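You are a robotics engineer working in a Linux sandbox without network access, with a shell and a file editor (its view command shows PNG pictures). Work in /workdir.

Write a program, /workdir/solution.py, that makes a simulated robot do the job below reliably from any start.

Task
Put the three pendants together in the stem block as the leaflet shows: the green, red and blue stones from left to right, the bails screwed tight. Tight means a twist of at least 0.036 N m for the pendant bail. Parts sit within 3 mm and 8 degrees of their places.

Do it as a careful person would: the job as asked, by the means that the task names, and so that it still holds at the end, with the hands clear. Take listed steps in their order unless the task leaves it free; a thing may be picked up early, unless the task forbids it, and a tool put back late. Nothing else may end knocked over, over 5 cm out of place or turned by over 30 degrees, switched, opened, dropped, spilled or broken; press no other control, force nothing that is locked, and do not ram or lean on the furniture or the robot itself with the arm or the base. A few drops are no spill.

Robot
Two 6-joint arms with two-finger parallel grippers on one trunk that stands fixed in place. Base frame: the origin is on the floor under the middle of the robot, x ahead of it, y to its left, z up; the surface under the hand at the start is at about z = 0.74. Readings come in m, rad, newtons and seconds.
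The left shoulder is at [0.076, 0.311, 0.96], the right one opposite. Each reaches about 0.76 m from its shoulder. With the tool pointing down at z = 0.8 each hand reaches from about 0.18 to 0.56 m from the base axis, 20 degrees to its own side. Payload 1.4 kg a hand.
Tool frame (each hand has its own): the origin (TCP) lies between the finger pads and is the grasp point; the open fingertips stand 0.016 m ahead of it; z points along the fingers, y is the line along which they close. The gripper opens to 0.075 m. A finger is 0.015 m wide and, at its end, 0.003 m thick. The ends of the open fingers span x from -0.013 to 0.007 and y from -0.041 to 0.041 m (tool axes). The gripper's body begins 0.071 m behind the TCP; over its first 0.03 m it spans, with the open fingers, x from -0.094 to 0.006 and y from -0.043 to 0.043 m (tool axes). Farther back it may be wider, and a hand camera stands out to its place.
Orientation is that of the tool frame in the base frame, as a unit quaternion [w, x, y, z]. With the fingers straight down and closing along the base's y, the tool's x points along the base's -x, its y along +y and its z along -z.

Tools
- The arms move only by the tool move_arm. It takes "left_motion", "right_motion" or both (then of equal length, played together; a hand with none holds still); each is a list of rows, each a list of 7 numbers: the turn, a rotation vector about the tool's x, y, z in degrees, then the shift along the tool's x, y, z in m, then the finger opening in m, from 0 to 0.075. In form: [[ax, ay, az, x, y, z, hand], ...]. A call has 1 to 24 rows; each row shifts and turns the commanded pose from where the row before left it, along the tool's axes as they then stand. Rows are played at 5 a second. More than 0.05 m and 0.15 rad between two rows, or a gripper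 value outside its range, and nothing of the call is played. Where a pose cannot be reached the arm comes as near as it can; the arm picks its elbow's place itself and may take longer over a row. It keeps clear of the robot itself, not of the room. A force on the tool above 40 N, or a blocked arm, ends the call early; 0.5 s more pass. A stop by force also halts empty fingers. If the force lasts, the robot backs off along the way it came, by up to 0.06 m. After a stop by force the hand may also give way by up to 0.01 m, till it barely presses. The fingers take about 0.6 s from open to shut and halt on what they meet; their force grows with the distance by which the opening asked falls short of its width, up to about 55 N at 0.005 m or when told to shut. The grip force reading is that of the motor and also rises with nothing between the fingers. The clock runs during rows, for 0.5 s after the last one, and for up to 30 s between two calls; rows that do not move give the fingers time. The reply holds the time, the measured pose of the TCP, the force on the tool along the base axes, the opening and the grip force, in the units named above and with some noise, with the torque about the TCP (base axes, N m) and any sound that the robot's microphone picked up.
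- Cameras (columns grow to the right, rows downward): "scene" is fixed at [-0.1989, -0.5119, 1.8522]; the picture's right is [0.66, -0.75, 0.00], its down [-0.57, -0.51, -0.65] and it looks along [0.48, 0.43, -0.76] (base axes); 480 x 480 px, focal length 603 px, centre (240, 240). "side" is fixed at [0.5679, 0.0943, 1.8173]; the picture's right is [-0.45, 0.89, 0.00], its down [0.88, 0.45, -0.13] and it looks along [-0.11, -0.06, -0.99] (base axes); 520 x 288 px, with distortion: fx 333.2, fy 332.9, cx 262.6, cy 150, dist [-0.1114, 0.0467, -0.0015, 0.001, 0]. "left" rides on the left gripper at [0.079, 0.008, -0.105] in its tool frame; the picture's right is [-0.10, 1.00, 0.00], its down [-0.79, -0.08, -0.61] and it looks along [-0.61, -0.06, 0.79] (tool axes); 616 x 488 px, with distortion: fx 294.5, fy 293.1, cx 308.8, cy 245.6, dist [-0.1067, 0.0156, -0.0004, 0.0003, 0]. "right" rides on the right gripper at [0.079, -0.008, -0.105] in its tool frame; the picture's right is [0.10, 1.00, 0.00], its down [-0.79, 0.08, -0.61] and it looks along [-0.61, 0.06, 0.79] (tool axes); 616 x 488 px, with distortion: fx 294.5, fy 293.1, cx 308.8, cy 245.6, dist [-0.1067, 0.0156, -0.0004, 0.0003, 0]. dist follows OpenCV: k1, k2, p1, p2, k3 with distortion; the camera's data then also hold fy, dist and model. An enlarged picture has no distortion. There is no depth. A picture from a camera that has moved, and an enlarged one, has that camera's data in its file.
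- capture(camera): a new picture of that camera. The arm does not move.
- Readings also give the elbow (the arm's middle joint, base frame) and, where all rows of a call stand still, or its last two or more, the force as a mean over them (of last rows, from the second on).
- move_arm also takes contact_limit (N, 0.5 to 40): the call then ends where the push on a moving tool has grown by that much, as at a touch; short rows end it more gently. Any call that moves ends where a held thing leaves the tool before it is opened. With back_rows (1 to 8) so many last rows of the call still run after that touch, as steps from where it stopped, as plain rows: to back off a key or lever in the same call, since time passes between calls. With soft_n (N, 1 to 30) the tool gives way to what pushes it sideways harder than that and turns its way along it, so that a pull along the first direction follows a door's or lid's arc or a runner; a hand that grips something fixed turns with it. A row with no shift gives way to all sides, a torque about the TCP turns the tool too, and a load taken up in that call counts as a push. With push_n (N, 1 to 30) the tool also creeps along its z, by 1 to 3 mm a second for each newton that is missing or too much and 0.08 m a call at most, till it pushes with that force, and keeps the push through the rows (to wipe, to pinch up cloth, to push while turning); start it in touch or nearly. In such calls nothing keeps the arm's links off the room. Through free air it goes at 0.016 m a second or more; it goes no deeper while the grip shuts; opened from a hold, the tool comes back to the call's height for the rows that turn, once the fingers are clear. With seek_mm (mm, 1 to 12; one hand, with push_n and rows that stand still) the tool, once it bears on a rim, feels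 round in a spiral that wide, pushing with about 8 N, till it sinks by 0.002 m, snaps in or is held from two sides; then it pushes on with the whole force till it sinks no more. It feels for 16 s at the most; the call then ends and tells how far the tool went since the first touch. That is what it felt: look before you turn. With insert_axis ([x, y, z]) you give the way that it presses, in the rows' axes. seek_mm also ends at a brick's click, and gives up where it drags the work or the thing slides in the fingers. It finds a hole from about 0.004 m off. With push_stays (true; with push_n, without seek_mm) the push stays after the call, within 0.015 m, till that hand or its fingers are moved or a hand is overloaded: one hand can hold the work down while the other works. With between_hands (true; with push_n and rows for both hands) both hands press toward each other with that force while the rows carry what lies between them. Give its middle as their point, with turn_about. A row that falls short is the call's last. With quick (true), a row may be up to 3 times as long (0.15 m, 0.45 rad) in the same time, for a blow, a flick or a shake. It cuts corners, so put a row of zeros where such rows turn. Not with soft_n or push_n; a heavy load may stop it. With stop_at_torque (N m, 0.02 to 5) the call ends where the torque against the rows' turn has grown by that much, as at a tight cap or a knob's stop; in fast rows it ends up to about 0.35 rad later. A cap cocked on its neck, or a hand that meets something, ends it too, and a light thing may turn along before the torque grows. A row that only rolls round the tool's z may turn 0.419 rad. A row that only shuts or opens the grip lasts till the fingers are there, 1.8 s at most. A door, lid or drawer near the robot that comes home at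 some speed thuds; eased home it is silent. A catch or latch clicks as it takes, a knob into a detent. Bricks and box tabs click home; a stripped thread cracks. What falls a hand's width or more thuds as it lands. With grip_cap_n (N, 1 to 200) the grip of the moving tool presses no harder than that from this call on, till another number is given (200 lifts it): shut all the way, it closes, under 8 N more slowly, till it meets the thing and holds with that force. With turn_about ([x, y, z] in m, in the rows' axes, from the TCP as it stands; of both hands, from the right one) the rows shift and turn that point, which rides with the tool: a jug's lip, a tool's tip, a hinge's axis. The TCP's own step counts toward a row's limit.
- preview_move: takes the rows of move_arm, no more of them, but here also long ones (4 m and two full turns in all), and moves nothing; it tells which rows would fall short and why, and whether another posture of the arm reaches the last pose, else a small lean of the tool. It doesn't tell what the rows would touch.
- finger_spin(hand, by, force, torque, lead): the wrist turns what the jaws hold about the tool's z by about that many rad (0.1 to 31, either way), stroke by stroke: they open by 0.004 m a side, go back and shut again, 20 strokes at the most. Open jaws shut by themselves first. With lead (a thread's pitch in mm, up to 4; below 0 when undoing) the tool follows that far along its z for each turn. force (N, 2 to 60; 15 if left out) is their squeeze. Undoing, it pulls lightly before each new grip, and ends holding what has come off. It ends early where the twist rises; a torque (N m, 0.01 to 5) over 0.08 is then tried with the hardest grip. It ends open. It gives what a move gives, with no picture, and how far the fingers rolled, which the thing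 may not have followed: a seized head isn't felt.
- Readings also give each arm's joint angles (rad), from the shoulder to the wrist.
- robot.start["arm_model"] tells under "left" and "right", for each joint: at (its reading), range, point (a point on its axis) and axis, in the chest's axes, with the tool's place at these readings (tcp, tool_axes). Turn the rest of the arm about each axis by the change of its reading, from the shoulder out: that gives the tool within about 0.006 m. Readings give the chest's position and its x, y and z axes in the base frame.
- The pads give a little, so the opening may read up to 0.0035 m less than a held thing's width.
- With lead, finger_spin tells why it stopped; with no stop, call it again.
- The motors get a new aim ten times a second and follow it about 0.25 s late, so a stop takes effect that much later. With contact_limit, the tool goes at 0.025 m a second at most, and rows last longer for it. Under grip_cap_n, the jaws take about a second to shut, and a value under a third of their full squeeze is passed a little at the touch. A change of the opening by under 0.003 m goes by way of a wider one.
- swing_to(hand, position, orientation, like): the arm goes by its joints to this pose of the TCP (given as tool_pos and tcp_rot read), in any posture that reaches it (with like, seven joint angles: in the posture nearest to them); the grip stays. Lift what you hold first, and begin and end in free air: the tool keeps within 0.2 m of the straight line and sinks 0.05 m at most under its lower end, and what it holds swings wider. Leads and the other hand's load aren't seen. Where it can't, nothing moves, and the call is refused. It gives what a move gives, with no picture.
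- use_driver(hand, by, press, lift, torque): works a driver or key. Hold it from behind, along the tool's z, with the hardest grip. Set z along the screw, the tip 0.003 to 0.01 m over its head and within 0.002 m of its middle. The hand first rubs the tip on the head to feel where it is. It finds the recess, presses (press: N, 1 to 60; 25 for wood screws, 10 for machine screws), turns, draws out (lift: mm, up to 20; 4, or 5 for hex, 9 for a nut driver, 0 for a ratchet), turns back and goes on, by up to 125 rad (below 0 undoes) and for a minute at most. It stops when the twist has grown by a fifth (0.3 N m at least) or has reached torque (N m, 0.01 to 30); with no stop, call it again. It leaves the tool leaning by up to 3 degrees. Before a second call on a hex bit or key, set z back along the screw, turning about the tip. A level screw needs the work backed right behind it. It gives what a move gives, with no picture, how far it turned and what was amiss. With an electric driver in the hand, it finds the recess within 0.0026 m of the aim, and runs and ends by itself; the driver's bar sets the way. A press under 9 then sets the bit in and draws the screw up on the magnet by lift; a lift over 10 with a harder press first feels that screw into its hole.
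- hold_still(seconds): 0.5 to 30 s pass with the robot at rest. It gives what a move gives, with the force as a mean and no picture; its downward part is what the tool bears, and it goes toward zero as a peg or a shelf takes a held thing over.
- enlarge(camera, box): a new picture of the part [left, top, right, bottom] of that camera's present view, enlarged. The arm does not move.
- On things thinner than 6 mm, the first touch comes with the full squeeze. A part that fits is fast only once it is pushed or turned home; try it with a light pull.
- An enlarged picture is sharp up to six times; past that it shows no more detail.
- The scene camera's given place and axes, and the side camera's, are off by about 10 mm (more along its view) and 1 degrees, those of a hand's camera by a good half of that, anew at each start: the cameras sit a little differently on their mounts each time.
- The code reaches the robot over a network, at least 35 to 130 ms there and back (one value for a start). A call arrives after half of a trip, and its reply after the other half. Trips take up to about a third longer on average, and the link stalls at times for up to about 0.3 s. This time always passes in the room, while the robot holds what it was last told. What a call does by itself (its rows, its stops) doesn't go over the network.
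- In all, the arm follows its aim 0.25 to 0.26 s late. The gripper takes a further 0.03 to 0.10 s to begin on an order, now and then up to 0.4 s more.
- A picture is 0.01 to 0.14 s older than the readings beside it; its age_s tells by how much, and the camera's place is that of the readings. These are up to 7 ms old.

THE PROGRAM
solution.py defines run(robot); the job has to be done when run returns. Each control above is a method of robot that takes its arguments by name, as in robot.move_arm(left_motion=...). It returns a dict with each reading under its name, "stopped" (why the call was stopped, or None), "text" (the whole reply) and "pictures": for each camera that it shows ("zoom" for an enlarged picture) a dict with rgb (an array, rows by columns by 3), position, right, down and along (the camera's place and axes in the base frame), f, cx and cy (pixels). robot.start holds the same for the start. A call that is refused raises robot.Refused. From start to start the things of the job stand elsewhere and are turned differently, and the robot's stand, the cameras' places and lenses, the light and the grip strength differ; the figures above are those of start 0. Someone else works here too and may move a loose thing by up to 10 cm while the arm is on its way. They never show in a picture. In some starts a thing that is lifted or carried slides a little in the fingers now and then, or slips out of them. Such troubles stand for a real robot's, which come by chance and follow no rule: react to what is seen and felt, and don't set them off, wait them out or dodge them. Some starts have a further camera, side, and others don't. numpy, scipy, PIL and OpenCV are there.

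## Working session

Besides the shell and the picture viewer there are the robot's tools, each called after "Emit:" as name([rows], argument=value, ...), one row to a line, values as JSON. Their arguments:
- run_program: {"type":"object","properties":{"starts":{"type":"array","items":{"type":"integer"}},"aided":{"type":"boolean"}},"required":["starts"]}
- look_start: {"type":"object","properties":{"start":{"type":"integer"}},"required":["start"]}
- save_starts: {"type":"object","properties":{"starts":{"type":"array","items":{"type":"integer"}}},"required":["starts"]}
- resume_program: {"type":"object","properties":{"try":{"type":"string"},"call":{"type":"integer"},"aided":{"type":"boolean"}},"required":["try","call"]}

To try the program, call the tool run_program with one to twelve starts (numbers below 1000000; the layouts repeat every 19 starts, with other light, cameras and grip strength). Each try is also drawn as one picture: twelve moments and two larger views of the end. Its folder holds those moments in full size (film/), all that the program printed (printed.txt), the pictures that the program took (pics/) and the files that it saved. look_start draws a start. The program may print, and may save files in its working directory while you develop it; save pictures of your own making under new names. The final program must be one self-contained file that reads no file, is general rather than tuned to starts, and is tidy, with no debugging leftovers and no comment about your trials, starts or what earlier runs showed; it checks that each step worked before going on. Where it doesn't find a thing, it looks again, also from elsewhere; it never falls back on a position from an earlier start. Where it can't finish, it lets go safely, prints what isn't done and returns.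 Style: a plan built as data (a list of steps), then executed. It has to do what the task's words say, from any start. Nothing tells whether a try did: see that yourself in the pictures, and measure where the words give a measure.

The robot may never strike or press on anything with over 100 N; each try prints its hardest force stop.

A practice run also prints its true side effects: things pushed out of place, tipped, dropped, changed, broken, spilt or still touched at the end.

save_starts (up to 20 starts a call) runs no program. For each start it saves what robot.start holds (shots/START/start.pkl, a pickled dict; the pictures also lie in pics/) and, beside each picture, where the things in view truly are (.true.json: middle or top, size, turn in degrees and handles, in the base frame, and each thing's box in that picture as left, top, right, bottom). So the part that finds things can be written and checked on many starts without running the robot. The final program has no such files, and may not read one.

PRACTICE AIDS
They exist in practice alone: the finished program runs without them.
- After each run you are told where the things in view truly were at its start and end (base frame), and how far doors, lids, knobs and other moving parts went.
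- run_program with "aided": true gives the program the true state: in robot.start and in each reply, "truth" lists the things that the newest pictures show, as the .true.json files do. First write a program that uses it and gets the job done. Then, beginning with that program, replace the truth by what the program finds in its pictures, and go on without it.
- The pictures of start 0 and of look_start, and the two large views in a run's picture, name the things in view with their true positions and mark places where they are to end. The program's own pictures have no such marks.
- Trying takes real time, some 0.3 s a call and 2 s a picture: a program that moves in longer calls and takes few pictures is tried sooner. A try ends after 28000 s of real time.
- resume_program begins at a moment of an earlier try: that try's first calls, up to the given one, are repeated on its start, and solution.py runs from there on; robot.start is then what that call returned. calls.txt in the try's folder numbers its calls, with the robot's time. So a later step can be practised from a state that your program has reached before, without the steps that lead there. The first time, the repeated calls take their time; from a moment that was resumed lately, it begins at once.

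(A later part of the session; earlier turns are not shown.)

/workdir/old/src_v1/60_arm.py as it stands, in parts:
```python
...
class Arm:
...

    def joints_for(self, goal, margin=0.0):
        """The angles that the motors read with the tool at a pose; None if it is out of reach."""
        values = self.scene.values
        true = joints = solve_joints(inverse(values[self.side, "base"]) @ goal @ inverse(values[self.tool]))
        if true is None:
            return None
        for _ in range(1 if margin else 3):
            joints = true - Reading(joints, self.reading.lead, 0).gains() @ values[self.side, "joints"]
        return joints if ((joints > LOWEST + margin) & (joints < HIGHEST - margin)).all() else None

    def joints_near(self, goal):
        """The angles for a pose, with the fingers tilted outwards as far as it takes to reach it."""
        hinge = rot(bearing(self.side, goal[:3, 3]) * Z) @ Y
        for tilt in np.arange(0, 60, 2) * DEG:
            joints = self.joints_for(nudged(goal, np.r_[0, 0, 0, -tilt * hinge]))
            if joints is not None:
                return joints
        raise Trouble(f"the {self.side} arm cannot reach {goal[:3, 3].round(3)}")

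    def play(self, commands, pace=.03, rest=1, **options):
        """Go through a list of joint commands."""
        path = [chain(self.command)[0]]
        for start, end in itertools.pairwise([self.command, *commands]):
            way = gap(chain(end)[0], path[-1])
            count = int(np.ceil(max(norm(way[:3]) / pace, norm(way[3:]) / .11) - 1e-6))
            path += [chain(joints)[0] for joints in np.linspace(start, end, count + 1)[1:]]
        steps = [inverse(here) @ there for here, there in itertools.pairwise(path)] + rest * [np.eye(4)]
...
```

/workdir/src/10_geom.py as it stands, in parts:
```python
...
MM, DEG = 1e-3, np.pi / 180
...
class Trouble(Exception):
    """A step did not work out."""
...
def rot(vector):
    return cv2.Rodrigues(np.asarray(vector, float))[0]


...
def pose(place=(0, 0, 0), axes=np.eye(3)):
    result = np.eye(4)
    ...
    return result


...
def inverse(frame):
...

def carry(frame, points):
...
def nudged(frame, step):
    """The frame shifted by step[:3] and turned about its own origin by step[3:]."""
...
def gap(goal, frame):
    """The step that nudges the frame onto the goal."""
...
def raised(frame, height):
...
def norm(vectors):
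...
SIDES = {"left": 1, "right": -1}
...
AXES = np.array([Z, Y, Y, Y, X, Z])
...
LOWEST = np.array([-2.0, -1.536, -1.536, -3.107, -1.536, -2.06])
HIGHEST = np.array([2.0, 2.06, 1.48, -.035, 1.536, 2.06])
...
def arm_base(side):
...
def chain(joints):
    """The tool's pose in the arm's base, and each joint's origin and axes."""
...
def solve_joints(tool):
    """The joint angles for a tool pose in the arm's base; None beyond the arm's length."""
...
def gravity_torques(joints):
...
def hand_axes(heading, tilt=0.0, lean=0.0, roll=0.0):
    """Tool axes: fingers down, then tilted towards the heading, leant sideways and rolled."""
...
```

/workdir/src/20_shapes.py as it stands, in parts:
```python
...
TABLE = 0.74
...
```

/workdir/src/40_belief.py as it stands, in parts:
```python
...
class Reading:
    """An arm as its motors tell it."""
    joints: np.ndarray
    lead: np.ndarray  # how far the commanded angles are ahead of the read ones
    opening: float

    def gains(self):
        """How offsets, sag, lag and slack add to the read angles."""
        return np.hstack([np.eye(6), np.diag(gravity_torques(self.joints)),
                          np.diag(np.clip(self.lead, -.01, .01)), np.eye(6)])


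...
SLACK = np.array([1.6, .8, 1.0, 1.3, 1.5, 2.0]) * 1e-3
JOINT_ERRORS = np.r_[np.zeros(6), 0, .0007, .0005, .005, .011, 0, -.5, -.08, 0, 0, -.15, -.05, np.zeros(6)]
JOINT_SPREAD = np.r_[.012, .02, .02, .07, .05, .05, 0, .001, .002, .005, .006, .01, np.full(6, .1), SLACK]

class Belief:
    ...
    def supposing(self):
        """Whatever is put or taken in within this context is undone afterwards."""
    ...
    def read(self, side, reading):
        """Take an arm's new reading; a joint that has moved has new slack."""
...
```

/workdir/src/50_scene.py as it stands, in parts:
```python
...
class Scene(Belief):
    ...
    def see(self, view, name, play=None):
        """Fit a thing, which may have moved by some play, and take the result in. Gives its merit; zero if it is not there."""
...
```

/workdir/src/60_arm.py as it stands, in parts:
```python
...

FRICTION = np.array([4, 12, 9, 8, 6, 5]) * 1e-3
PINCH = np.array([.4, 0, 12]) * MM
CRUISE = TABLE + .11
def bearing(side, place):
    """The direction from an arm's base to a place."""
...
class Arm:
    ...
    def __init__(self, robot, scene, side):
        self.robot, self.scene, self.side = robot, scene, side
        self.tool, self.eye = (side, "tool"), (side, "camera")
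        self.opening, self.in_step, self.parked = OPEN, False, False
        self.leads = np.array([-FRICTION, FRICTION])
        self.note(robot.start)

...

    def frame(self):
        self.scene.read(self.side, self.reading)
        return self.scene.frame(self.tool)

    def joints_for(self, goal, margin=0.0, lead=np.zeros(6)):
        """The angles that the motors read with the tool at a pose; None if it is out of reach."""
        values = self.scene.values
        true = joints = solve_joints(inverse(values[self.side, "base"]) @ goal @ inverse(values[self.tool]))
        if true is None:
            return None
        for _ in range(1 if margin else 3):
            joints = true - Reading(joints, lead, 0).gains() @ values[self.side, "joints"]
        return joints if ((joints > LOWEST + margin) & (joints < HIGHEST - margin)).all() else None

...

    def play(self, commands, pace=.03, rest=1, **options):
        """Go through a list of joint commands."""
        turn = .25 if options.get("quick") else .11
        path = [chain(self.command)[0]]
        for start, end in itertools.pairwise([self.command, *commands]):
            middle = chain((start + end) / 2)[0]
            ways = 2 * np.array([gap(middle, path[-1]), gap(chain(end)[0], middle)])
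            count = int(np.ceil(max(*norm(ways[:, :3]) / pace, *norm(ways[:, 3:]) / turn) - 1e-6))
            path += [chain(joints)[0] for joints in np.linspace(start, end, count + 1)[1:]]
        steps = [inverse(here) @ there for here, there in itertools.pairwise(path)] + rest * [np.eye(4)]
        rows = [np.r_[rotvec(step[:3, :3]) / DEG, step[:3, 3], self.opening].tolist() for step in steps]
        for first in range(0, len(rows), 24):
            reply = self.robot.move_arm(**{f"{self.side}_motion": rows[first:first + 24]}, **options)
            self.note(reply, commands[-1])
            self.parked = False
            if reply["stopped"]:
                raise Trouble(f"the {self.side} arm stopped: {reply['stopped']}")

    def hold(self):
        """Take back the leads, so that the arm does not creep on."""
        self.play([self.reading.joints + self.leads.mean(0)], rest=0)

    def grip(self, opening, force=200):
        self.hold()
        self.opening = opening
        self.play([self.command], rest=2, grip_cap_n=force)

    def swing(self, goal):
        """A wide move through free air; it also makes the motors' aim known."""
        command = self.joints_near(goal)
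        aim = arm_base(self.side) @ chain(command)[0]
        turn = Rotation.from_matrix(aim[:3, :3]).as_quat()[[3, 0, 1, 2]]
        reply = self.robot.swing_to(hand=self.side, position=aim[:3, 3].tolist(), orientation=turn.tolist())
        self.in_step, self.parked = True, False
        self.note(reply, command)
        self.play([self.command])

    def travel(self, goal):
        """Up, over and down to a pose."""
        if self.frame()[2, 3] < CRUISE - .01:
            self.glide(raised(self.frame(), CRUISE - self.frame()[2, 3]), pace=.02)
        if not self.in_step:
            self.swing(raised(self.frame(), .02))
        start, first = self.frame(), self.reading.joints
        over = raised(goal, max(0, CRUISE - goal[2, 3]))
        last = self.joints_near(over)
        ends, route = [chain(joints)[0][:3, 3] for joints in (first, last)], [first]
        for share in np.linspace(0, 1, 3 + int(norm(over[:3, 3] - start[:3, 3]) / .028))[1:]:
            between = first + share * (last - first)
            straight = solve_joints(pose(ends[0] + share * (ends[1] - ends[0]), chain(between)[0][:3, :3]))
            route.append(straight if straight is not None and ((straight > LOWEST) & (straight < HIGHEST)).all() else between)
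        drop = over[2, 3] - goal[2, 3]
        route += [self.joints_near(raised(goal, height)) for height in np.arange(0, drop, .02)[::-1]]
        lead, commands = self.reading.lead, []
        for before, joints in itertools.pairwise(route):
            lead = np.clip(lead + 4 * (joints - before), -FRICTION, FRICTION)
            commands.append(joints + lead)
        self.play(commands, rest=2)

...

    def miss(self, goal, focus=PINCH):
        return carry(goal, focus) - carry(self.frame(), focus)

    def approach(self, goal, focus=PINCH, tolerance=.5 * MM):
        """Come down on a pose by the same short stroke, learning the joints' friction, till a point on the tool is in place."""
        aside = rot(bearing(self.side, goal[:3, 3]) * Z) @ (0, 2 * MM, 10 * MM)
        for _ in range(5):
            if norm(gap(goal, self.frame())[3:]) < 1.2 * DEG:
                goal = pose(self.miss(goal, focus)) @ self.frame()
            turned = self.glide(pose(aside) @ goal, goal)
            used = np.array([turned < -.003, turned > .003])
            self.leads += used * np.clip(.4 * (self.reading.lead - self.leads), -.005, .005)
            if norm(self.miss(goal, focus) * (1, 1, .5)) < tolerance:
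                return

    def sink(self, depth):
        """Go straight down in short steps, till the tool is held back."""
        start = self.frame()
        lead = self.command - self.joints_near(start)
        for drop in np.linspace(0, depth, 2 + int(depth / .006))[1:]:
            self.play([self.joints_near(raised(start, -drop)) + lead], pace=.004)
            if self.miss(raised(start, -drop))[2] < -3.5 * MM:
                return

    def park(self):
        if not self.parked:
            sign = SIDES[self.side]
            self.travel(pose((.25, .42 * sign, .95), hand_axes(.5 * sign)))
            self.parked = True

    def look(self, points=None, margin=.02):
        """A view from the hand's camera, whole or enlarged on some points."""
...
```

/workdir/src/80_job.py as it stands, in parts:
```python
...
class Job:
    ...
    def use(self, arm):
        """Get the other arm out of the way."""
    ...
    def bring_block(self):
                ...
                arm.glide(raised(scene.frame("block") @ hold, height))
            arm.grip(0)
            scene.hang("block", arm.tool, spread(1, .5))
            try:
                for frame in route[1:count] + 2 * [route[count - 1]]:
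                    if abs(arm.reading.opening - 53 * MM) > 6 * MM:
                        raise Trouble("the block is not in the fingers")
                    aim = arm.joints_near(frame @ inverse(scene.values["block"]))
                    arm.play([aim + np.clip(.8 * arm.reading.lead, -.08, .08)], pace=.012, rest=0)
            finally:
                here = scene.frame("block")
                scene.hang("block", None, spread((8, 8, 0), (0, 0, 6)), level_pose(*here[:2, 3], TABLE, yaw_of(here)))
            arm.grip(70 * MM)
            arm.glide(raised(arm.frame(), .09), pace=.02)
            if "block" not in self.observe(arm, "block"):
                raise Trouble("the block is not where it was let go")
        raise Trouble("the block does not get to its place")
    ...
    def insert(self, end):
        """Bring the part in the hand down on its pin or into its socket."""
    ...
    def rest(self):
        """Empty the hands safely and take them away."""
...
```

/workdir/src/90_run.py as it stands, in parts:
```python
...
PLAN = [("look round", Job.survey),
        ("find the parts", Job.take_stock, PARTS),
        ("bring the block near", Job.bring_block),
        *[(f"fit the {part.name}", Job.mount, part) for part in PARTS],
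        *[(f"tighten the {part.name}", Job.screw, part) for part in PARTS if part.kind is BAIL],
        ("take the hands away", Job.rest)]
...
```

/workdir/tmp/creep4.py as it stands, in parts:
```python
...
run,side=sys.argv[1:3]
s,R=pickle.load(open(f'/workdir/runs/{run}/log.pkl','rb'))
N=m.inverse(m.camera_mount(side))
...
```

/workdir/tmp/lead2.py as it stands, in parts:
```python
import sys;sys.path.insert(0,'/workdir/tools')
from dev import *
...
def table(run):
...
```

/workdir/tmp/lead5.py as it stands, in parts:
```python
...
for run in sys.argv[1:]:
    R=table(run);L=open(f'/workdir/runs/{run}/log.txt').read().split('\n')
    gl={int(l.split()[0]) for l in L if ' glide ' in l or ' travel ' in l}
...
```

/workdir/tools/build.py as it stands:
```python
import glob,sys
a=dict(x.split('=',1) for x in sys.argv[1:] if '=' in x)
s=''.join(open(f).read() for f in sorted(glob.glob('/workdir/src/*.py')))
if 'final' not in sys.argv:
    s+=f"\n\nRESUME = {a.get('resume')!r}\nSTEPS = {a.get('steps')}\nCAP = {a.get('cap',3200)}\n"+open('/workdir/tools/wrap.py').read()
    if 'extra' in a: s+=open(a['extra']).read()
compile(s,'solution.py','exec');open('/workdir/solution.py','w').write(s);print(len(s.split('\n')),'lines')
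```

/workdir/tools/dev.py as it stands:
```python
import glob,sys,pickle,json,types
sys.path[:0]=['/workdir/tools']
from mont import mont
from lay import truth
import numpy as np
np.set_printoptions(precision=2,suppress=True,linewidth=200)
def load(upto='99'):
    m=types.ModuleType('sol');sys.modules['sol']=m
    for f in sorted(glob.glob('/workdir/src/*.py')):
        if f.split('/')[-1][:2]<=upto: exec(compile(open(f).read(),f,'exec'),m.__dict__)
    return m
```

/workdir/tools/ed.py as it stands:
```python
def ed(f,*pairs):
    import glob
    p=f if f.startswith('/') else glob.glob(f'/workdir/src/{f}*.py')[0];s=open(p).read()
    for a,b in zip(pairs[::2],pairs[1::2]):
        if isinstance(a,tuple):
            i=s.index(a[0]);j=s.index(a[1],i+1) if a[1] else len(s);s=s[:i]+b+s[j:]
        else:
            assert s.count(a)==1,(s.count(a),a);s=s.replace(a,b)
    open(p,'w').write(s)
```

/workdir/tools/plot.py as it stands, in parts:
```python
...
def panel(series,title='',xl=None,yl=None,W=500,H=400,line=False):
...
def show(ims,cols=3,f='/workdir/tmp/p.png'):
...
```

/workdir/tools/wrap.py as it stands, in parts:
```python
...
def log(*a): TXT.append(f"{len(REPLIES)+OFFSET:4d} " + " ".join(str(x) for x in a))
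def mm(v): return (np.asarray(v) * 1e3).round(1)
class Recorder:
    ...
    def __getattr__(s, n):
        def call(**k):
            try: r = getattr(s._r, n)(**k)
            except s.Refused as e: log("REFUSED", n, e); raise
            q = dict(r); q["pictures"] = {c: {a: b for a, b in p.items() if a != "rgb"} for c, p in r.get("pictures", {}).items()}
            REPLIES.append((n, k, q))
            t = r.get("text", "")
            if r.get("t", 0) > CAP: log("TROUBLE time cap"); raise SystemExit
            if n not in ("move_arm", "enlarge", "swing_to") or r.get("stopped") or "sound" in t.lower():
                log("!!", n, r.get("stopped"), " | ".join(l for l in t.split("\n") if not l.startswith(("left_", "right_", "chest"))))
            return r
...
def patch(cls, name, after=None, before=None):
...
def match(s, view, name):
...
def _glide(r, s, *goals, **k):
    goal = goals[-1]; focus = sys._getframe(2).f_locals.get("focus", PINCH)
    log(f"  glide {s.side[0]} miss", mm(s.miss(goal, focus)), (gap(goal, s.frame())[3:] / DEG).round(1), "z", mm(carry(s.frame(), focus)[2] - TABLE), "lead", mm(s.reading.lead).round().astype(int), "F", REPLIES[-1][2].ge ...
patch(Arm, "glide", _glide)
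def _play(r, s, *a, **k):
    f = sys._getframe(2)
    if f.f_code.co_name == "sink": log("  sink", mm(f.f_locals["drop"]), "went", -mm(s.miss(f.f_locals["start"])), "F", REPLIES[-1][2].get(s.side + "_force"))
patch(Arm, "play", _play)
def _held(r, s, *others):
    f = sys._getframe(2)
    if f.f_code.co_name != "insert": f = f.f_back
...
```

View /workdir/tmp/p.png

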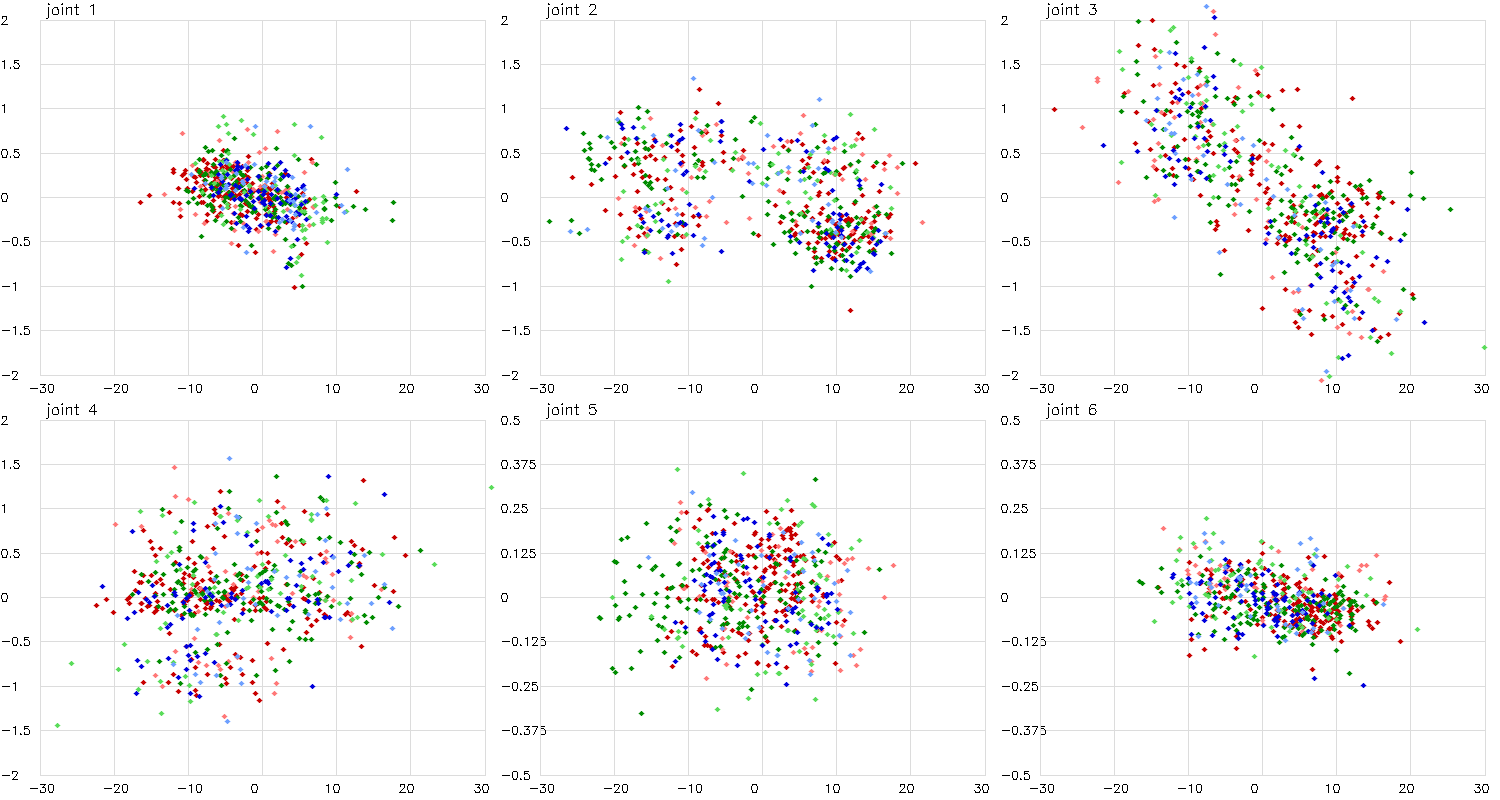

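View /workdir/runs/022_start102/film.png

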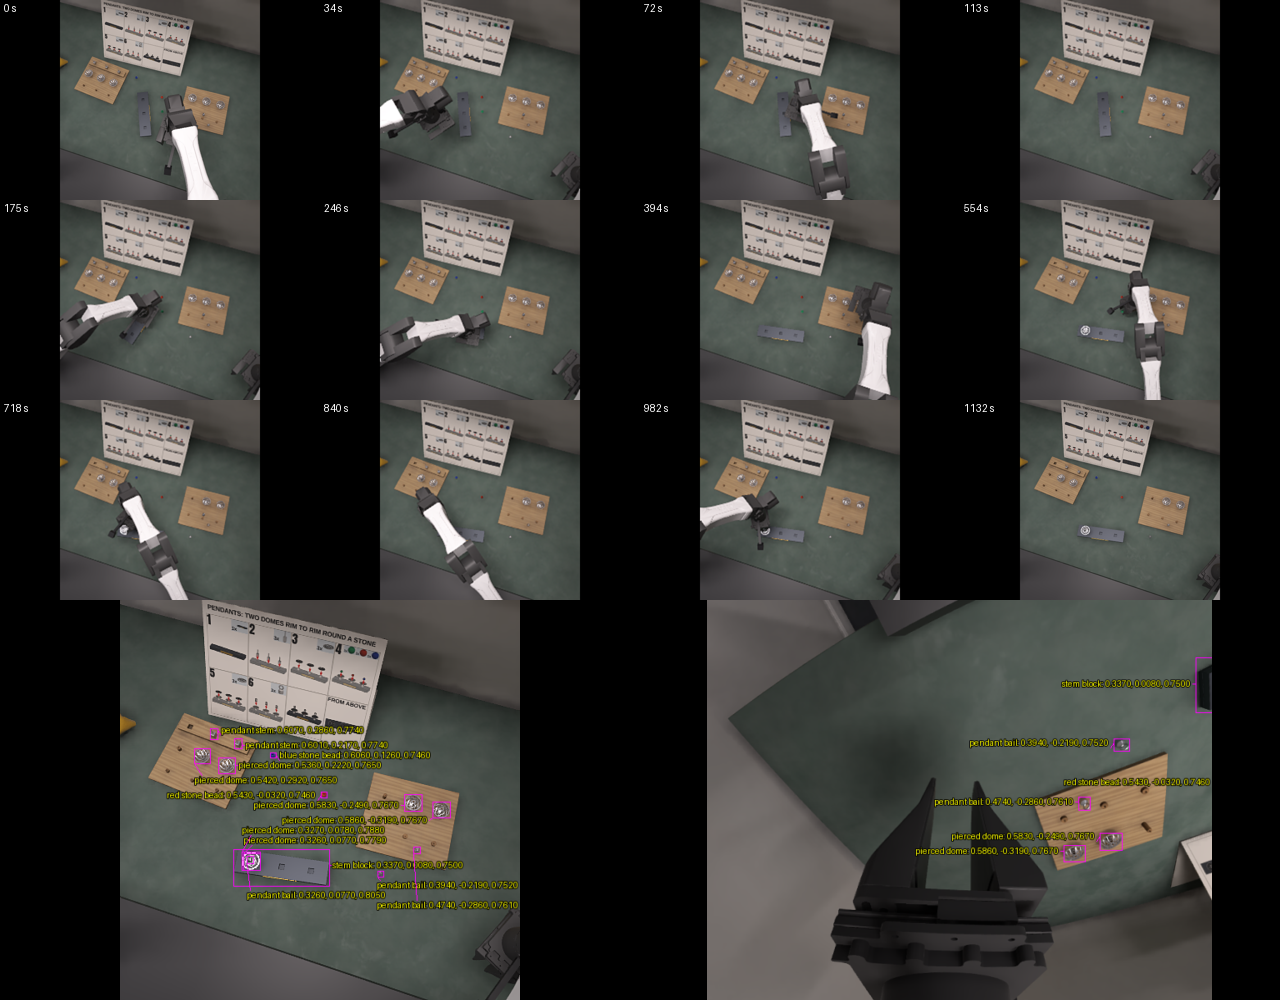

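```bash
cd /workdir && cat > tmp/lead6.py <<'EOF'
import sys;sys.path.insert(0,'/workdir/tmp')
from lead2 import *
from plot import *
ims=[]
for side in ('left','right'):
  for run in sys.argv[1:]:
    R=table(run);L=open(f'/workdir/runs/{run}/log.txt').read().split('\n');start,REP=pickle.load(open(f'/workdir/runs/{run}/log.pkl','rb'))
    gl={int(l.split()[0]) for l in L if ' glide ' in l or ' travel ' in l}
    r=[x for x in R if x['side']==side and x['ok'] and x['n'] in gl and abs(x['dq'][2])>.03]
    span=lambda q3:np.sqrt(.264**2+.2522**2+2*.264*.2522*np.cos(q3+1.3306))
    f=lambda x:(x['n'],1e3*(span(x['q'][2]+x['lead'][2]-.009*np.sign(x['dq'][2]))-span(x['q'][2])))
    sw=[(k+1,0) for k,x in enumerate(REP[:560]) if x[0]=='swing_to' and x[1]['hand']==side]
    ims.append(panel([[f(x) for x in r if x['dq'][2]>0 and x['q'][2]<-.3],[f(x) for x in r if x['dq'][2]>0 and x['q'][2]>=-.3],sw,[],[f(x) for x in r if x['dq'][2]<0 and x['q'][2]<-.3],[f(x) for x in r if x['dq'][2]<0 and x['q'][2]>=-.3]],run+side,xl=(0,560),yl=(-4,4)))
show(ims)
EOF
python tmp/lead6.py 022_start101 022_start116 022_start102
```

```text
(no output)
```

View /workdir/tmp/p.png

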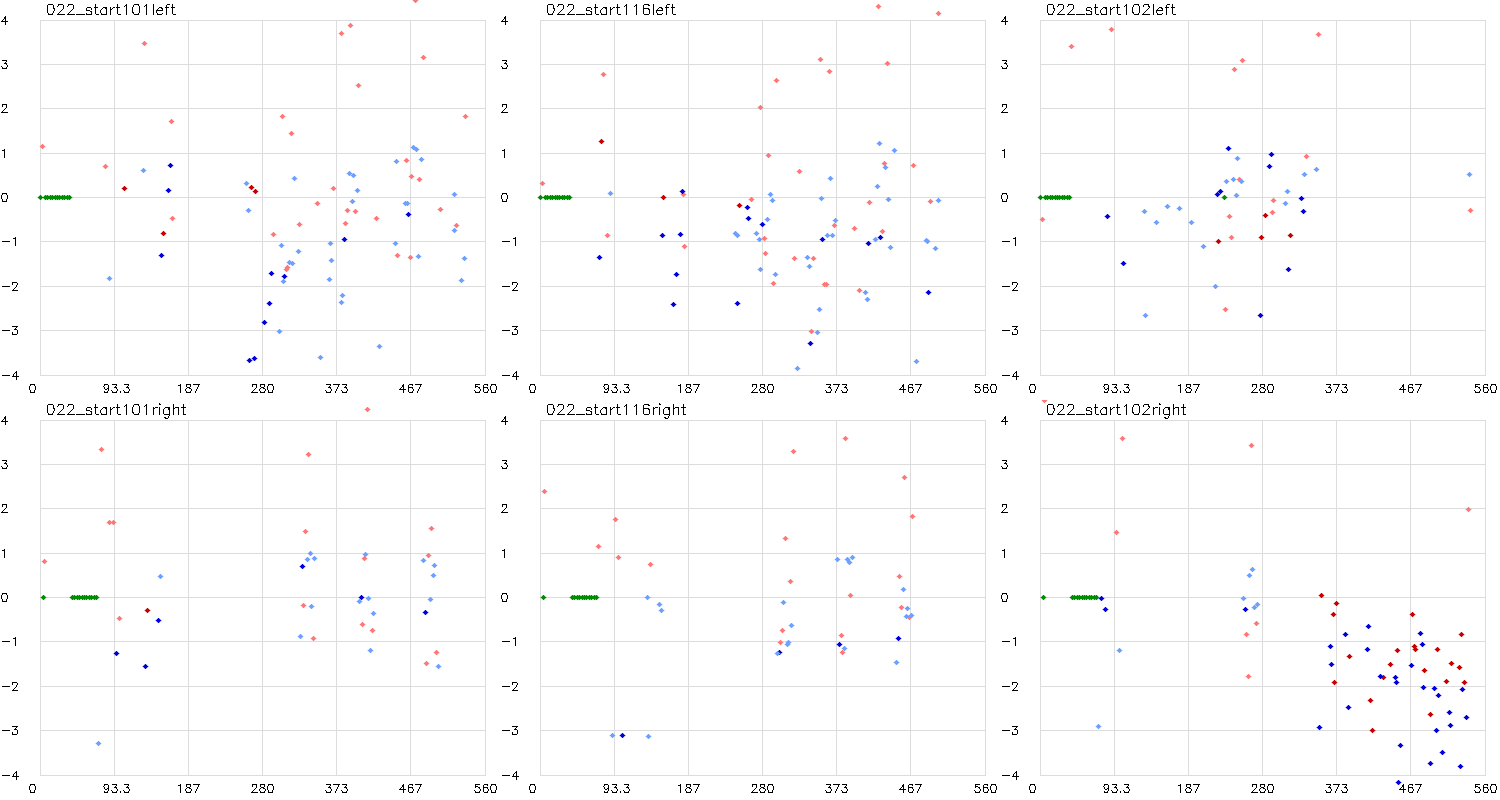

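```bash
cd /workdir && for r in 101 116 102; do echo == $r; grep -E "sink|mouth off|STEP" runs/022_start$r/log.txt | sed -E 's/ F \[.*//; s/ +/ /g' | awk '{printf "%s | ", $0} /STEP/{print ""}' | cut -c1-2600; echo; done
```

```text
== 101
 0 STEP 0 look round t 0 | 
 73 STEP 1 find the parts t 54.8 | 
 99 STEP 2 bring the block near t 125.5 | 
 150 STEP 3 fit the left stem t 198.8 | 
 166 mouth off [-2. 1.2 33.9] [-1. -4. -0.5] |  168 mouth off [-3. 0.9 9.7] [-0.5 -1.1 -0.3] |  174 mouth off [0.7 0.5 3. ] [-0.5 -0.7 -0.2] |  179 sink 5.0 went [ 0.2 0.2 -5.2] |  180 sink 10.0 went [ 0.2 0.1 -5.6] |  181 mouth off [ 0.3 0.5 -3. ] [-0.4 -0.9 0.2] |  184 mouth off [ 0.4 1.3 10.3] [-0.2 -0.3 -0.2] |  190 mouth off [0.3 0.8 2.2] [-0.6 -0.4 -0.5] |  196 sink 4.7 went [-0.2 -1.8 -4.7] |  197 sink 9.3 went [-0.2 -2.1 -5. ] |  198 mouth off [-1.3 -0.5 -3.1] [-0.7 -1. -0.9] |  201 mouth off [-0. -2.4 12.8] [ 0.2 -0.1 0.2] |  203 mouth off [ 0.9 -0.4 3. ] [ 0.2 -0.4 0.1] |  204 sink 5.0 went [-0.2 0.2 -5.1] |  205 sink 10.0 went [-0.2 -0.3 -6.1] |  206 mouth off [ 0.9 -0.5 -3.1] [ 0.1 -0.5 0.1] |  209 mouth off [-1.1 -0.2 12.6] [-0.2 -0.3 0. ] |  214 mouth off [-1.1 0.4 3.4] [-0.4 -0.3 0.4] |  215 sink 5.1 went [ 0.4 -0.5 -4.7] |  216 sink 10.3 went [ 0.5 -0.8 -6.6] |  217 mouth off [-0.4 -0.4 -3.2] [-0.4 -0.3 0.4] |  220 mouth off [-0.9 -0.6 12.4] [-0.2 -0.1 0.2] |  226 mouth off [0.3 1.7 1.9] [ 0.2 -0.5 -0.2] |  227 sink 4.6 went [-0.8 -1.7 -4.6] |  228 sink 9.2 went [-1. -2. -5.3] |  229 mouth off [-0.2 0.1 -3.3] [ 0.2 -0.5 -0.2] |  232 mouth off [-1.8 0.7 13.4] [-0.3 -0.4 0. ] |  235 mouth off [-0.2 -0.4 3.3] [-0.3 -0.2 0.1] |  236 sink 5.1 went [-1.2 -0.7 -4.8] |  237 sink 10.2 went [-1.6 -0.8 -6.7] |  238 sink 15.3 went [-1.5 -1. -7.2] |  239 mouth off [-0.9 -1.2 -3.5] [-0.3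 -0.1 0.1] |  242 mouth off [-1.7 1.5 10.7] [-0.2 -0.7 -0.2] |  248 mouth off [3.3 0.5 1.9] [-0.1 -0.9 -0.6] |  254 sink 5.1 went [-1.1 -0.3 -6.3] |  255 sink 10.2 went [-0.7 -1.1 -8.3] |  256 sink 15.3 went [ -0.4 -0.8 -14.6] |  257 mouth off [ 3.7 -0.5 -11.4] [-0.3 -0.9 -0.4] |  261 STEP 6 fit the left lower dome t 368.5 | 
 293 mouth off [ 0.9 4. 34.7] [-0.2 -0.1 0.3] |  297 sink 4.9 went [ 0.5 0.3 -5.2] |  298 sink 9.8 went [ 0.4 0.1 -8.6] |  347 STEP 6 fit the left lower dome t 521.4 | 
 368 mouth off [ 2.7 0.7 35.2] [-0.2 0.2 -0.2] |  372 sink 4.4 went [-0.1 0.3 -4. ] |  373 sink 8.9 went [ 0.4 -0.2 -7.4] |  421 STEP 6 fit the left lower dome t 660.9 | 
 449 mouth off [ 0.1 1.3 35.9] [ 0. 0.3 -0.2] |  453 sink 4.6 went [-0.6 -0.7 -3.9] |  454 sink 9.1 went [-0.6 -1.1 -7.8] |  502 STEP 6 fit the left lower dome t 812.9 | 
 523 mouth off [ 2.9 2.4 36.5] [0.1 0. 0. ] |  527 sink 4.9 went [ 0.7 0.2 -6.1] |  528 sink 9.9 went [ 0.3 0.1 -8.9] | 

== 116
 0 STEP 0 look round t 0 | 
 73 STEP 1 find the parts t 56.0 | 
 102 STEP 2 bring the block near t 131.1 | 
 151 STEP 3 fit the left stem t 194.3 | 
 181 mouth off [-0.5 1.6 34.6] [-0.1 -0.4 0. ] |  183 mouth off [-1.3 0.7 12.4] [-0.1 -0.1 0. ] |  187 mouth off [-1.8 -0. 3.8] [ 0.1 -0.9 -0.3] |  193 sink 4.8 went [-0.1 -1.1 -4.6] |  194 sink 9.6 went [ 1. -1.4 -5.9] |  195 mouth off [ 1. -0.8 -2.6] [ 0.5 0.4 -0.1] |  198 mouth off [-2.1 1.9 10.4] [-0.3 -0.6 -0.3] |  204 mouth off [ 0.6 -0.1 2.8] [-0.6 -0.2 -0.6] |  205 sink 4.9 went [-0.3 -0.1 -4.7] |  206 sink 9.9 went [-0.2 -0.5 -5.7] |  207 mouth off [ 0.7 -0.5 -2.5] [-0.5 0.1 -0.6] |  210 mouth off [-1.3 -0.1 10.8] [-0.1 -0.1 0.5] |  212 mouth off [1. 0.9 3.3] [-0.1 -0.2 0.3] |  215 sink 5.1 went [-0.4 -0.9 -4.9] |  216 sink 10.2 went [-0.3 -0.1 -5.8] |  217 mouth off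 [ 0.7 -0.7 -2.4] [0.1 0.1 0.4] |  220 mouth off [-1.3 0.5 11.4] [-0.1 -0.3 -0.1] |  226 mouth off [-1.5 -0.5 3. ] [-0.1 -0.2 -0.1] |  227 sink 5.0 went [-0.2 0.1 -3.4] |  228 sink 10.0 went [-0.1 -0.2 -3.8] |  229 mouth off [-1.7 -0.5 -0.8] [-0.1 -0.3 -0.1] |  232 mouth off [-2.5 0.5 9.3] [-0.4 -0.5 0.4] |  238 mouth off [-0.4 1.9 1.8] [-0.6 -0.7 0.4] |  240 sink 5.2 went [ 0.6 -0.1 -5.2] |  241 sink 10.4 went [ 1.3 -1.2 -10.7] |  242 sink 15.6 went [ 1.5 -1.1 -15.3] |  243 mouth off [ 1.1 0. -11.8] [-0.6 -0.6 0.5] |  247 STEP 6 fit the left lower dome t 345.7 | 
 265 mouth off [ 2.5 0.1 36.4] [-0.1 -0.1 0.2] |  269 sink 4.5 went [ 0.1 -0.1 -5.2] |  270 sink 8.9 went [ 0.3 0.4 -8. ] |  318 STEP 6 fit the left lower dome t 472.1 | 
 341 mouth off [ 3.4 -1.5 32.4] [-0.4 0.2 -0.1] |  345 sink 4.5 went [-0.6 0.5 -4.5] |  346 sink 9.0 went [-0.2 0.4 -8.3] |  394 STEP 6 fit the left lower dome t 616.7 | 
 414 mouth off [ 1.7 -0.3 33. ] [-0.1 0.2 -0.3] |  418 sink 4.2 went [-0.2 -0. -4.2] |  419 sink 8.4 went [-0.1 0.2 -7.5] |  468 STEP 6 fit the left lower dome t 755.5 | 
 490 mouth off [ 2.1 -1.1 30.2] [-0.4 0. 0. ] |  494 sink 4.6 went [ 0.6 -0.5 -4.1] |  495 sink 9.2 went [ 0.5 -0.5 -8.3] | 

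== 102
 0 STEP 0 look round t 0 | 
 73 STEP 1 find the parts t 63.0 | 
 103 STEP 2 bring the block near t 147.0 | 
 222 STEP 3 fit the left stem t 306.6 | 
 275 STEP 3 fit the left stem t 411.8 | 
 293 mouth off [-1.1 0.7 34.5] [-0.1 -0.1 -0.1] |  295 mouth off [-0.9 0.6 10.6] [-0.2 -0.2 -0.1] |  301 mouth off [-0.8 -0.4 2.6] [-0.2 -1. 0.2] |  303 sink 5.0 went [ 0. -0.1 -5.1] |  304 sink 10.0 went [ 0.2 0.1 -10.2] |  305 sink 14.9 went [ -0.1 -0.5 -13.7] |  306 mouth off [ -0.3 -0.9 -10.8] [ 0.1 -0.9 0.4] |  310 STEP 6 fit the left lower dome t 471.6 | 
 334 mouth off [-1.1 -2.4 35.2] [0.1 0.2 0. ] |  336 mouth off [-1.1 -2. 13.6] [0.4 0.3 0.1] |  339 mouth off [ 0.2 -0.4 3.5] [0.5 0.8 0.3] |  340 sink 5.2 went [-0.5 0. -5.4] |  341 sink 10.4 went [ -0.4 0.3 -10.8] |  342 sink 15.6 went [ -0.4 0. -16.2] |  343 sink 20.8 went [ -0.4 -0.2 -21. ] |  344 sink 26.0 went [ -0.6 0.4 -26.2] |  345 mouth off [ -0.4 0.1 -22.7] [0.2 0.5 0.2] |  349 STEP 9 fit the green stone t 534.8 | 
 370 mouth off [ 4.1 -1.9 28.6] [ 0.2 -0.4 0.6] |  372 mouth off [ 4.3 -0.5 13.3] [-0.5 -0.2 0.5] |  378 mouth off [-0.1 -0.8 0.7] [-0.4 0.3 0.8] |  379 sink 6.0 went [ 0.3 0.5 -3.3] |  380 sink 11.9 went [ 0.1 1.6 -8.5] |  381 sink 17.9 went [ 0.6 1.6 -13.9] |  382 mouth off [ 1. 1.1 -13.1] [-0.7 0.5 0.8] |  386 STEP 12 fit the left upper dome t 604.5 | 
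 417 mouth off [ 4. -0.3 29.5] [ 0.3 -0.2 0.4] |  419 mouth off [ 2.1 -1. 10.6] [ 0. -0. 0.2] |  425 mouth off [-0.3 -0.2 0.6] [-0.1 -0.2 1.1] |  426 sink 3.2 went [ 0.4 0.1 -1.4] |  427 sink 6.5 went [ 1. 0.7 -2.1] |  428 mouth off [ 0.7 0.7 -1.6] [-0.5 0.1 1. ] |  431 mouth off [ 2. 1.2 12.2] [-0.3 0.3 0.3] |  437 mouth off [0.9 0.9 5.4] [-0.1 0.7 0.5] |  443 sink 4.1 went [-0.4 0.5 -3. ] |  444 sink 8.2 went [-0.8 0.3 -6.4] |  445 sink 12.3 went [-0.8 0.5 -9.4] |  446 mouth off [ 1.3 1.6 -2.8] [-0.4 1.1 0.4] |  449 mouth off [ 1.9 3.2 16.9] [-0.2 0.6 0. ] |  455 mouth off [0.4 1.8 7.9] [-0.8 0.5 -0.7] |  461 sink 4.2 went [ 0.2 -0.6 -4.2] |  462 sink 8.3 went [-0.7 -1.2 -8.8] |  463 sink 12.5 went [ -0.5 -1.2 -12.8] |  464 mouth off [ 1.5 0.4 -5.8] [-0.8 0.5 -0.9] |  468 STEP 15 fit the left bail t 739.0 | 
 483 mouth off [ 2.8 -0.7 32.2] [ 0.2 -0.1 0.3] |  485 mouth off [ 1.2 -2.4 6.6] [ 0.6 -0.4 0.3] |  490 mouth off [ 0.7 -0.5 3.5] [ 0.8 -0.6 0.7] |  496 sink 5.6 went [ 0.1 0.4 -0.3] |  501 mouth off [-1.9 -2.7 -0.3] [ 0.8 -0.7 0.1] |  507 mouth off [1.1 0.5 6.5] [0.5 0.1 0. ] |  513 sink 5.4 went [ 0.3 1.1 -2.8] |  514 sink 10.8 went [ 0.5 1.3 -7.3] |  519 mouth off [-4.1 -2.1 2.9] [ 0.9 -1.2 0. ] |  525 mouth off [2.2 1.7 7.2] [ 0.3 0.1 -0.5] |  531 sink 3.7 went [ 0.1 -0.2 -1.5] |  538 STEP 18 tighten the left bail t 858.2 | 
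 676 STEP 21 take the hands away t 1122.7 | 
```

```bash
cd /workdir && cp -r src old/src_v3 && cat > tmp/e1.py <<'EOF'
import sys;sys.path.insert(0,'/workdir/tools')
from ed import ed
ed('40','''    lead: np.ndarray  # how far the commanded angles are ahead of the read ones
''','''    sense: np.ndarray  # which way each joint last turned
''','"""How offsets, sag, lag and slack add to the read angles."""','"""How offsets, sag, backlash and slack add to the read angles."""',
'''        return np.hstack([np.eye(6), np.diag(gravity_torques(self.joints)),
                          np.diag(np.clip(self.lead, -.01, .01)), np.eye(6)])''',
'''        return np.hstack([np.eye(6), np.diag(gravity_torques(self.joints)), np.diag(self.sense), np.eye(6)])''',
'-.5, -.08, 0, 0, -.15, -.05,','-.002, -.0008, 0, 0, -.001, 0,','np.full(6, .1)','np.full(6, .0007)')
ed('60','FRICTION = np.array([4, 12, 9, 8, 6, 5]) * 1e-3\n','''FRICTION = np.array([4, 13, 9, 8, 6.5, 6]) * 1e-3  # the shoulder's is for a load of 10 N m
STROKE = np.array([0, 16, 16, -32, 0, 0]) * 1e-3    # lowers the tool by about a centimetre
''',
('        self.leads = np.array','    def frame(self)'),'''        self.friction, self.sense = FRICTION, np.zeros(6)
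        self.note(robot.start)

    def note(self, reply, command=None):
        """Take in a reply. Without a command, or after a stop, the motors' aim is only roughly known."""
        sign = SIDES[self.side]
        angles = np.delete(reply[f"{self.side}_joint angles"], 2) - np.pi / 2 * np.array([0, 0, 1, 1, 1, 0])
        joints = angles * (-sign, 1, 1, 1, sign, sign)
        tool, origins, turns = chain(joints)
        slopes = np.cross(np.einsum("jab,jb->ja", turns, AXES), tool[:3, 3] - origins).T
        joints += np.linalg.pinv(slopes) @ (reply[f"{self.side}_tool_pos"] - (arm_base(self.side) @ tool)[:3, 3])
        self.command = joints if command is None or reply["stopped"] else command
        self.in_step &= self.command is command
        self.reading = Reading(joints, self.sense, reply[f"{self.side}_gripper_width"])
        self.scene.read(self.side, self.reading)

''',
('    def joints_for','    def play'),'''    def joints_for(self, goal, margin=0.0):
        """The angles that the motors read with the tool at a pose; None if it is out of reach."""
        values = self.scene.values
        true = joints = solve_joints(inverse(values[self.side, "base"]) @ goal @ inverse(values[self.tool]))
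        if true is None:
            return None
        for _ in range(1 if margin else 3):
            joints = true - Reading(joints, self.sense, 0).gains() @ values[self.side, "joints"]
        return joints if ((joints > LOWEST + margin) & (joints < HIGHEST - margin)).all() else None

    def joints_near(self, goal):
        """The angles for a pose, with the fingers tilted outwards as far as it takes to reach it."""
        hinge = rot(bearing(self.side, goal[:3, 3]) * Z) @ Y
        for tilt in np.arange(0, 60, 2) * DEG:
            joints = self.joints_for(nudged(goal, np.r_[0, 0, 0, -tilt * hinge]))
            if joints is not None and joints[2] > -1.05:
                return joints
        raise Trouble(f"the {self.side} arm cannot reach {goal[:3, 3].round(3)}")

    def leads(self, joints, ways):
        """How far the commands must be ahead of the joints to turn them these ways, or to leave them at rest."""
        leads = ways * self.friction
        leads[1] = (leads[1] - .0025) * gravity_torques(joints)[1] / 10
        return leads

''',
('    def hold','    def grip'),'''    def follow(self, route, pace=.008, free=True, **options):
        """Take the joints through a list of angles. In free air, learn from how far they fall short."""
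        backlash = self.scene.values[self.side, "joints"][12:18]
        commands, ways, run, sense = [], None, np.zeros(6), self.sense
        for here, there in itertools.pairwise([self.reading.joints, *route]):
            before, ways = ways, np.sign(there - here) * (np.abs(there - here) > FRICTION / 4)
            run = run * (ways == before) + np.abs(there - here)
            self.sense = np.where(ways, ways, self.sense)
            commands += [joints + self.leads(joints, ways) - backlash * (self.sense - sense)
                         for joints in (here, there)[np.array_equal(ways, before):]]
        self.play(commands, pace, **options)
        if free:
            short = (run > FRICTION) * np.abs(ways) * (self.command - self.reading.joints - self.leads(self.reading.joints, ways))
            short /= max(1, norm(gap(chain(self.command - short)[0], chain(self.command)[0])[:3]) / .004)
            self.friction = np.clip(self.friction + .08 * ways * np.clip(short, -FRICTION, FRICTION), .6 * FRICTION, 1.6 * FRICTION)
            self.command = self.command - .35 * short

    def hold(self):
        """Take back the leads, so that the arm does not creep on."""
        self.follow([self.reading.joints], .03, rest=0)

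''',
'''        self.in_step, self.parked = True, False
''','''        self.in_step, self.parked, self.sense = True, False, np.clip((command - self.reading.joints) / .02, -1, 1)
''',
'[first]\n','[]\n',
('        lead, commands = self.reading.lead, []','    def miss'),'''        self.follow(route, .03, rest=2)

    def glide(self, *goals, **options):
        """Straight moves from pose to pose."""
        route = []
        for here, goal in itertools.pairwise([self.frame(), *goals]):
            way = gap(goal, here)
            route += [self.joints_near(nudged(here, share * way)) for share in np.linspace(0, 1, 2 + int(norm(way[:3]) / .016))[1:]]
        self.follow(route, **options)

''',
('    def approach','    def park'),'''    def approach(self, goal, focus=PINCH, tolerance=.5 * MM):
        """Come down on a pose by the same short stroke, till a point on the tool is in place."""
        there = carry(goal, focus)
        for _ in range(5):
            if norm(gap(goal, self.frame())[3:]) < 1.2 * DEG:
                here = carry(self.frame(), focus)
                goal = pose(there, rot((bearing(self.side, there) - bearing(self.side, here)) * Z)) @ pose(-here) @ self.frame()
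            joints = self.joints_near(goal)
            self.follow([joints - STROKE, joints])
            if norm(self.miss(goal, focus) * (1, 1, .5)) < tolerance:
                return

    def sink(self, depth):
        """Go straight down in short steps, till the tool is held back."""
        start = self.frame()
        lead = (self.command - self.reading.joints) * (STROKE != 0)
        for drop in np.linspace(0, depth, 2 + int(depth / .006))[1:]:
            self.play([self.joints_near(raised(start, -drop)) + lead], pace=.004)
            if self.miss(raised(start, -drop))[2] < -3.5 * MM:
                return

''')
ed('80','np.clip(.8 * arm.reading.lead, -.08, .08)','np.clip(.8 * (arm.command - arm.reading.joints), -.08, .08)')
ed('/workdir/tools/wrap.py','mm(s.reading.lead)','mm(s.command - s.reading.joints)',
'patch(Arm, "glide", _glide)','''patch(Arm, "glide", _glide)
def _follow(r, s, *a, **k):
    f = sys._getframe(2)
    if f.f_code.co_name == "approach":
        goal, focus = f.f_locals["goal"], f.f_locals["focus"]
        log(f"  stroke {s.side[0]} miss", mm(s.miss(goal, focus)), (gap(goal, s.frame())[3:] / DEG).round(1), "lead", mm(s.command - s.reading.joints).round().astype(int), "q3", s.reading.joints[2].round(2))
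patch(Arm, "follow", _follow)''')
EOF
python tmp/e1.py && sed -n 1,140p src/60_arm.py | grep -n "route" 
```

```text
87:    def follow(self, route, pace=.008, free=True, **options):
91:        for here, there in itertools.pairwise([self.reading.joints, *route]):
132:        ends, route = [chain(joints)[0][:3, 3] for joints in (first, last)], []
136:            route.append(straight if straight is not None and ((straight > LOWEST) & (straight < HIGHEST)).all() else between)
138:        route += [self.joints_near(raised(goal, height)) for height in np.arange(0, drop, .02)[::-1]]
139:        self.follow(route, .03, rest=2)
```

```bash
cd /workdir && cat > tmp/e2.py <<'EOF'
import sys;sys.path.insert(0,'/workdir/tools')
from ed import ed
ed('10','LOWEST = np.array([-2.0, -1.536, -1.536, -3.107, -1.536, -2.06])','LOWEST = np.array([-2.0, -1.536, -1.05, -3.107, -1.536, -2.06])  # the elbow is kept from stretching out')
ed('60','if joints is not None and joints[2] > -1.05:','if joints is not None:')
ed('70','if joints is None or joints[2] < -1.05 or','if joints is None or','5 * max(0, -.65 - joints[2])','12 * max(0, -.2 - joints[2]) ** 2')
EOF
python tmp/e2.py; cat > tmp/xa.py <<'EOF'

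def experiment(job):
    sc = job.scene; rng = np.random.default_rng(1); OUT = []; BL = []
    for arm in job.arms:
        job.use(arm); sg = SIDES[arm.side]
        for (x, y, tilt, roll) in ((.305, .07, -10, 0), (.305, -.07, 0, 0), (.6, .28, 22, 0), (.305, -.07, 25, 0)):
            p = np.array([x, sg * y, TABLE + .1]); b = bearing(arm.side, p); Rb = rot(b * Z)
            g0 = pose(p, hand_axes(b, tilt * DEG, 0, roll * DEG))
            arm.travel(raised(g0, .03)); OUT.append((arm.side, x, y, tilt, "travel", arm.miss(raised(g0, .03)) @ Rb))
            for k in range(6):
                arm.glide(raised(g0, .01)); OUT.append((arm.side, x, y, tilt, "glide" + ("up" if k else "down"), arm.miss(raised(g0, .01)) @ Rb))
                g = pose(np.r_[rng.normal(0, .0015, 2), 0]) @ g0
                for n in range(2):
                    arm.approach(g, tolerance=1); OUT.append((arm.side, x, y, tilt, f"stroke{n}", arm.miss(g) @ Rb))
                time.sleep(1.5); f0 = arm.frame()
                arm.sink(.005); OUT.append((arm.side, x, y, tilt, "sinkdrift", arm.miss(raised(f0, -.005)) @ Rb))
                f0 = arm.frame(); arm.hold(); OUT.append((arm.side, x, y, tilt, "hold", arm.miss(f0) @ Rb))
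            log("friction", mm(arm.friction))
        name = arm.side + " board"
        c = carry(sc.frame(name), np.array([(a, b, .009) for a in (-.11, .11) for b in (-.1, .1)])); c = c[np.argmin(c[:, 0] + sg * c[:, 1])]
        arm.travel(pose(c + .07 * Z, hand_axes(bearing(arm.side, c), 5 * DEG)))
        sc.see(arm.look(), name)
        for j in (0, 3, 4):
            for s in (1, -1, 1, -1):
                q = arm.reading.joints.copy(); e = np.eye(6)[j]
                arm.follow([q - s * .03 * e, q])
                for stage in range(4):
                    if stage == 1: arm.hold()
                    if stage == 2: arm.play([arm.command - .6 * s * e * FRICTION])
                    if stage == 3:
                        if j == 3: continue
                        q = arm.reading.joints.copy(); arm.follow([q - STROKE, q])
                    v = arm.look(c[None], .05); f = sc.match(v, name)
                    v0 = Reading(v.reading.joints, np.zeros(6), v.reading.opening)
                    with sc.supposing():
                        sc.values[arm.side, "joints"] = sc.values[arm.side, "joints"] * np.r_[np.ones(18), np.zeros(6)]
                        sc.read(arm.side, v0); eye = sc.frame(arm.eye)
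                    local = carry(inverse(sc.frame(name)), c); seen = carry(eye @ f.frame, local); ray = seen - eye[:3, 3]
                    seen = eye[:3, 3] + ray * (c[2] - eye[2, 3]) / ray[2]
                    BL.append((arm.side, j, s, stage, (seen - c) @ rot(bearing(arm.side, c) * Z), (arm.command - arm.reading.joints)[j]))
    pickle.dump((OUT, BL), open("x.pkl", "wb"))
PLAN[1] = ("exp", experiment)
EOF
python tools/build.py steps='[0,1]' extra=tmp/xa.py
```

```text
1735 lines
```

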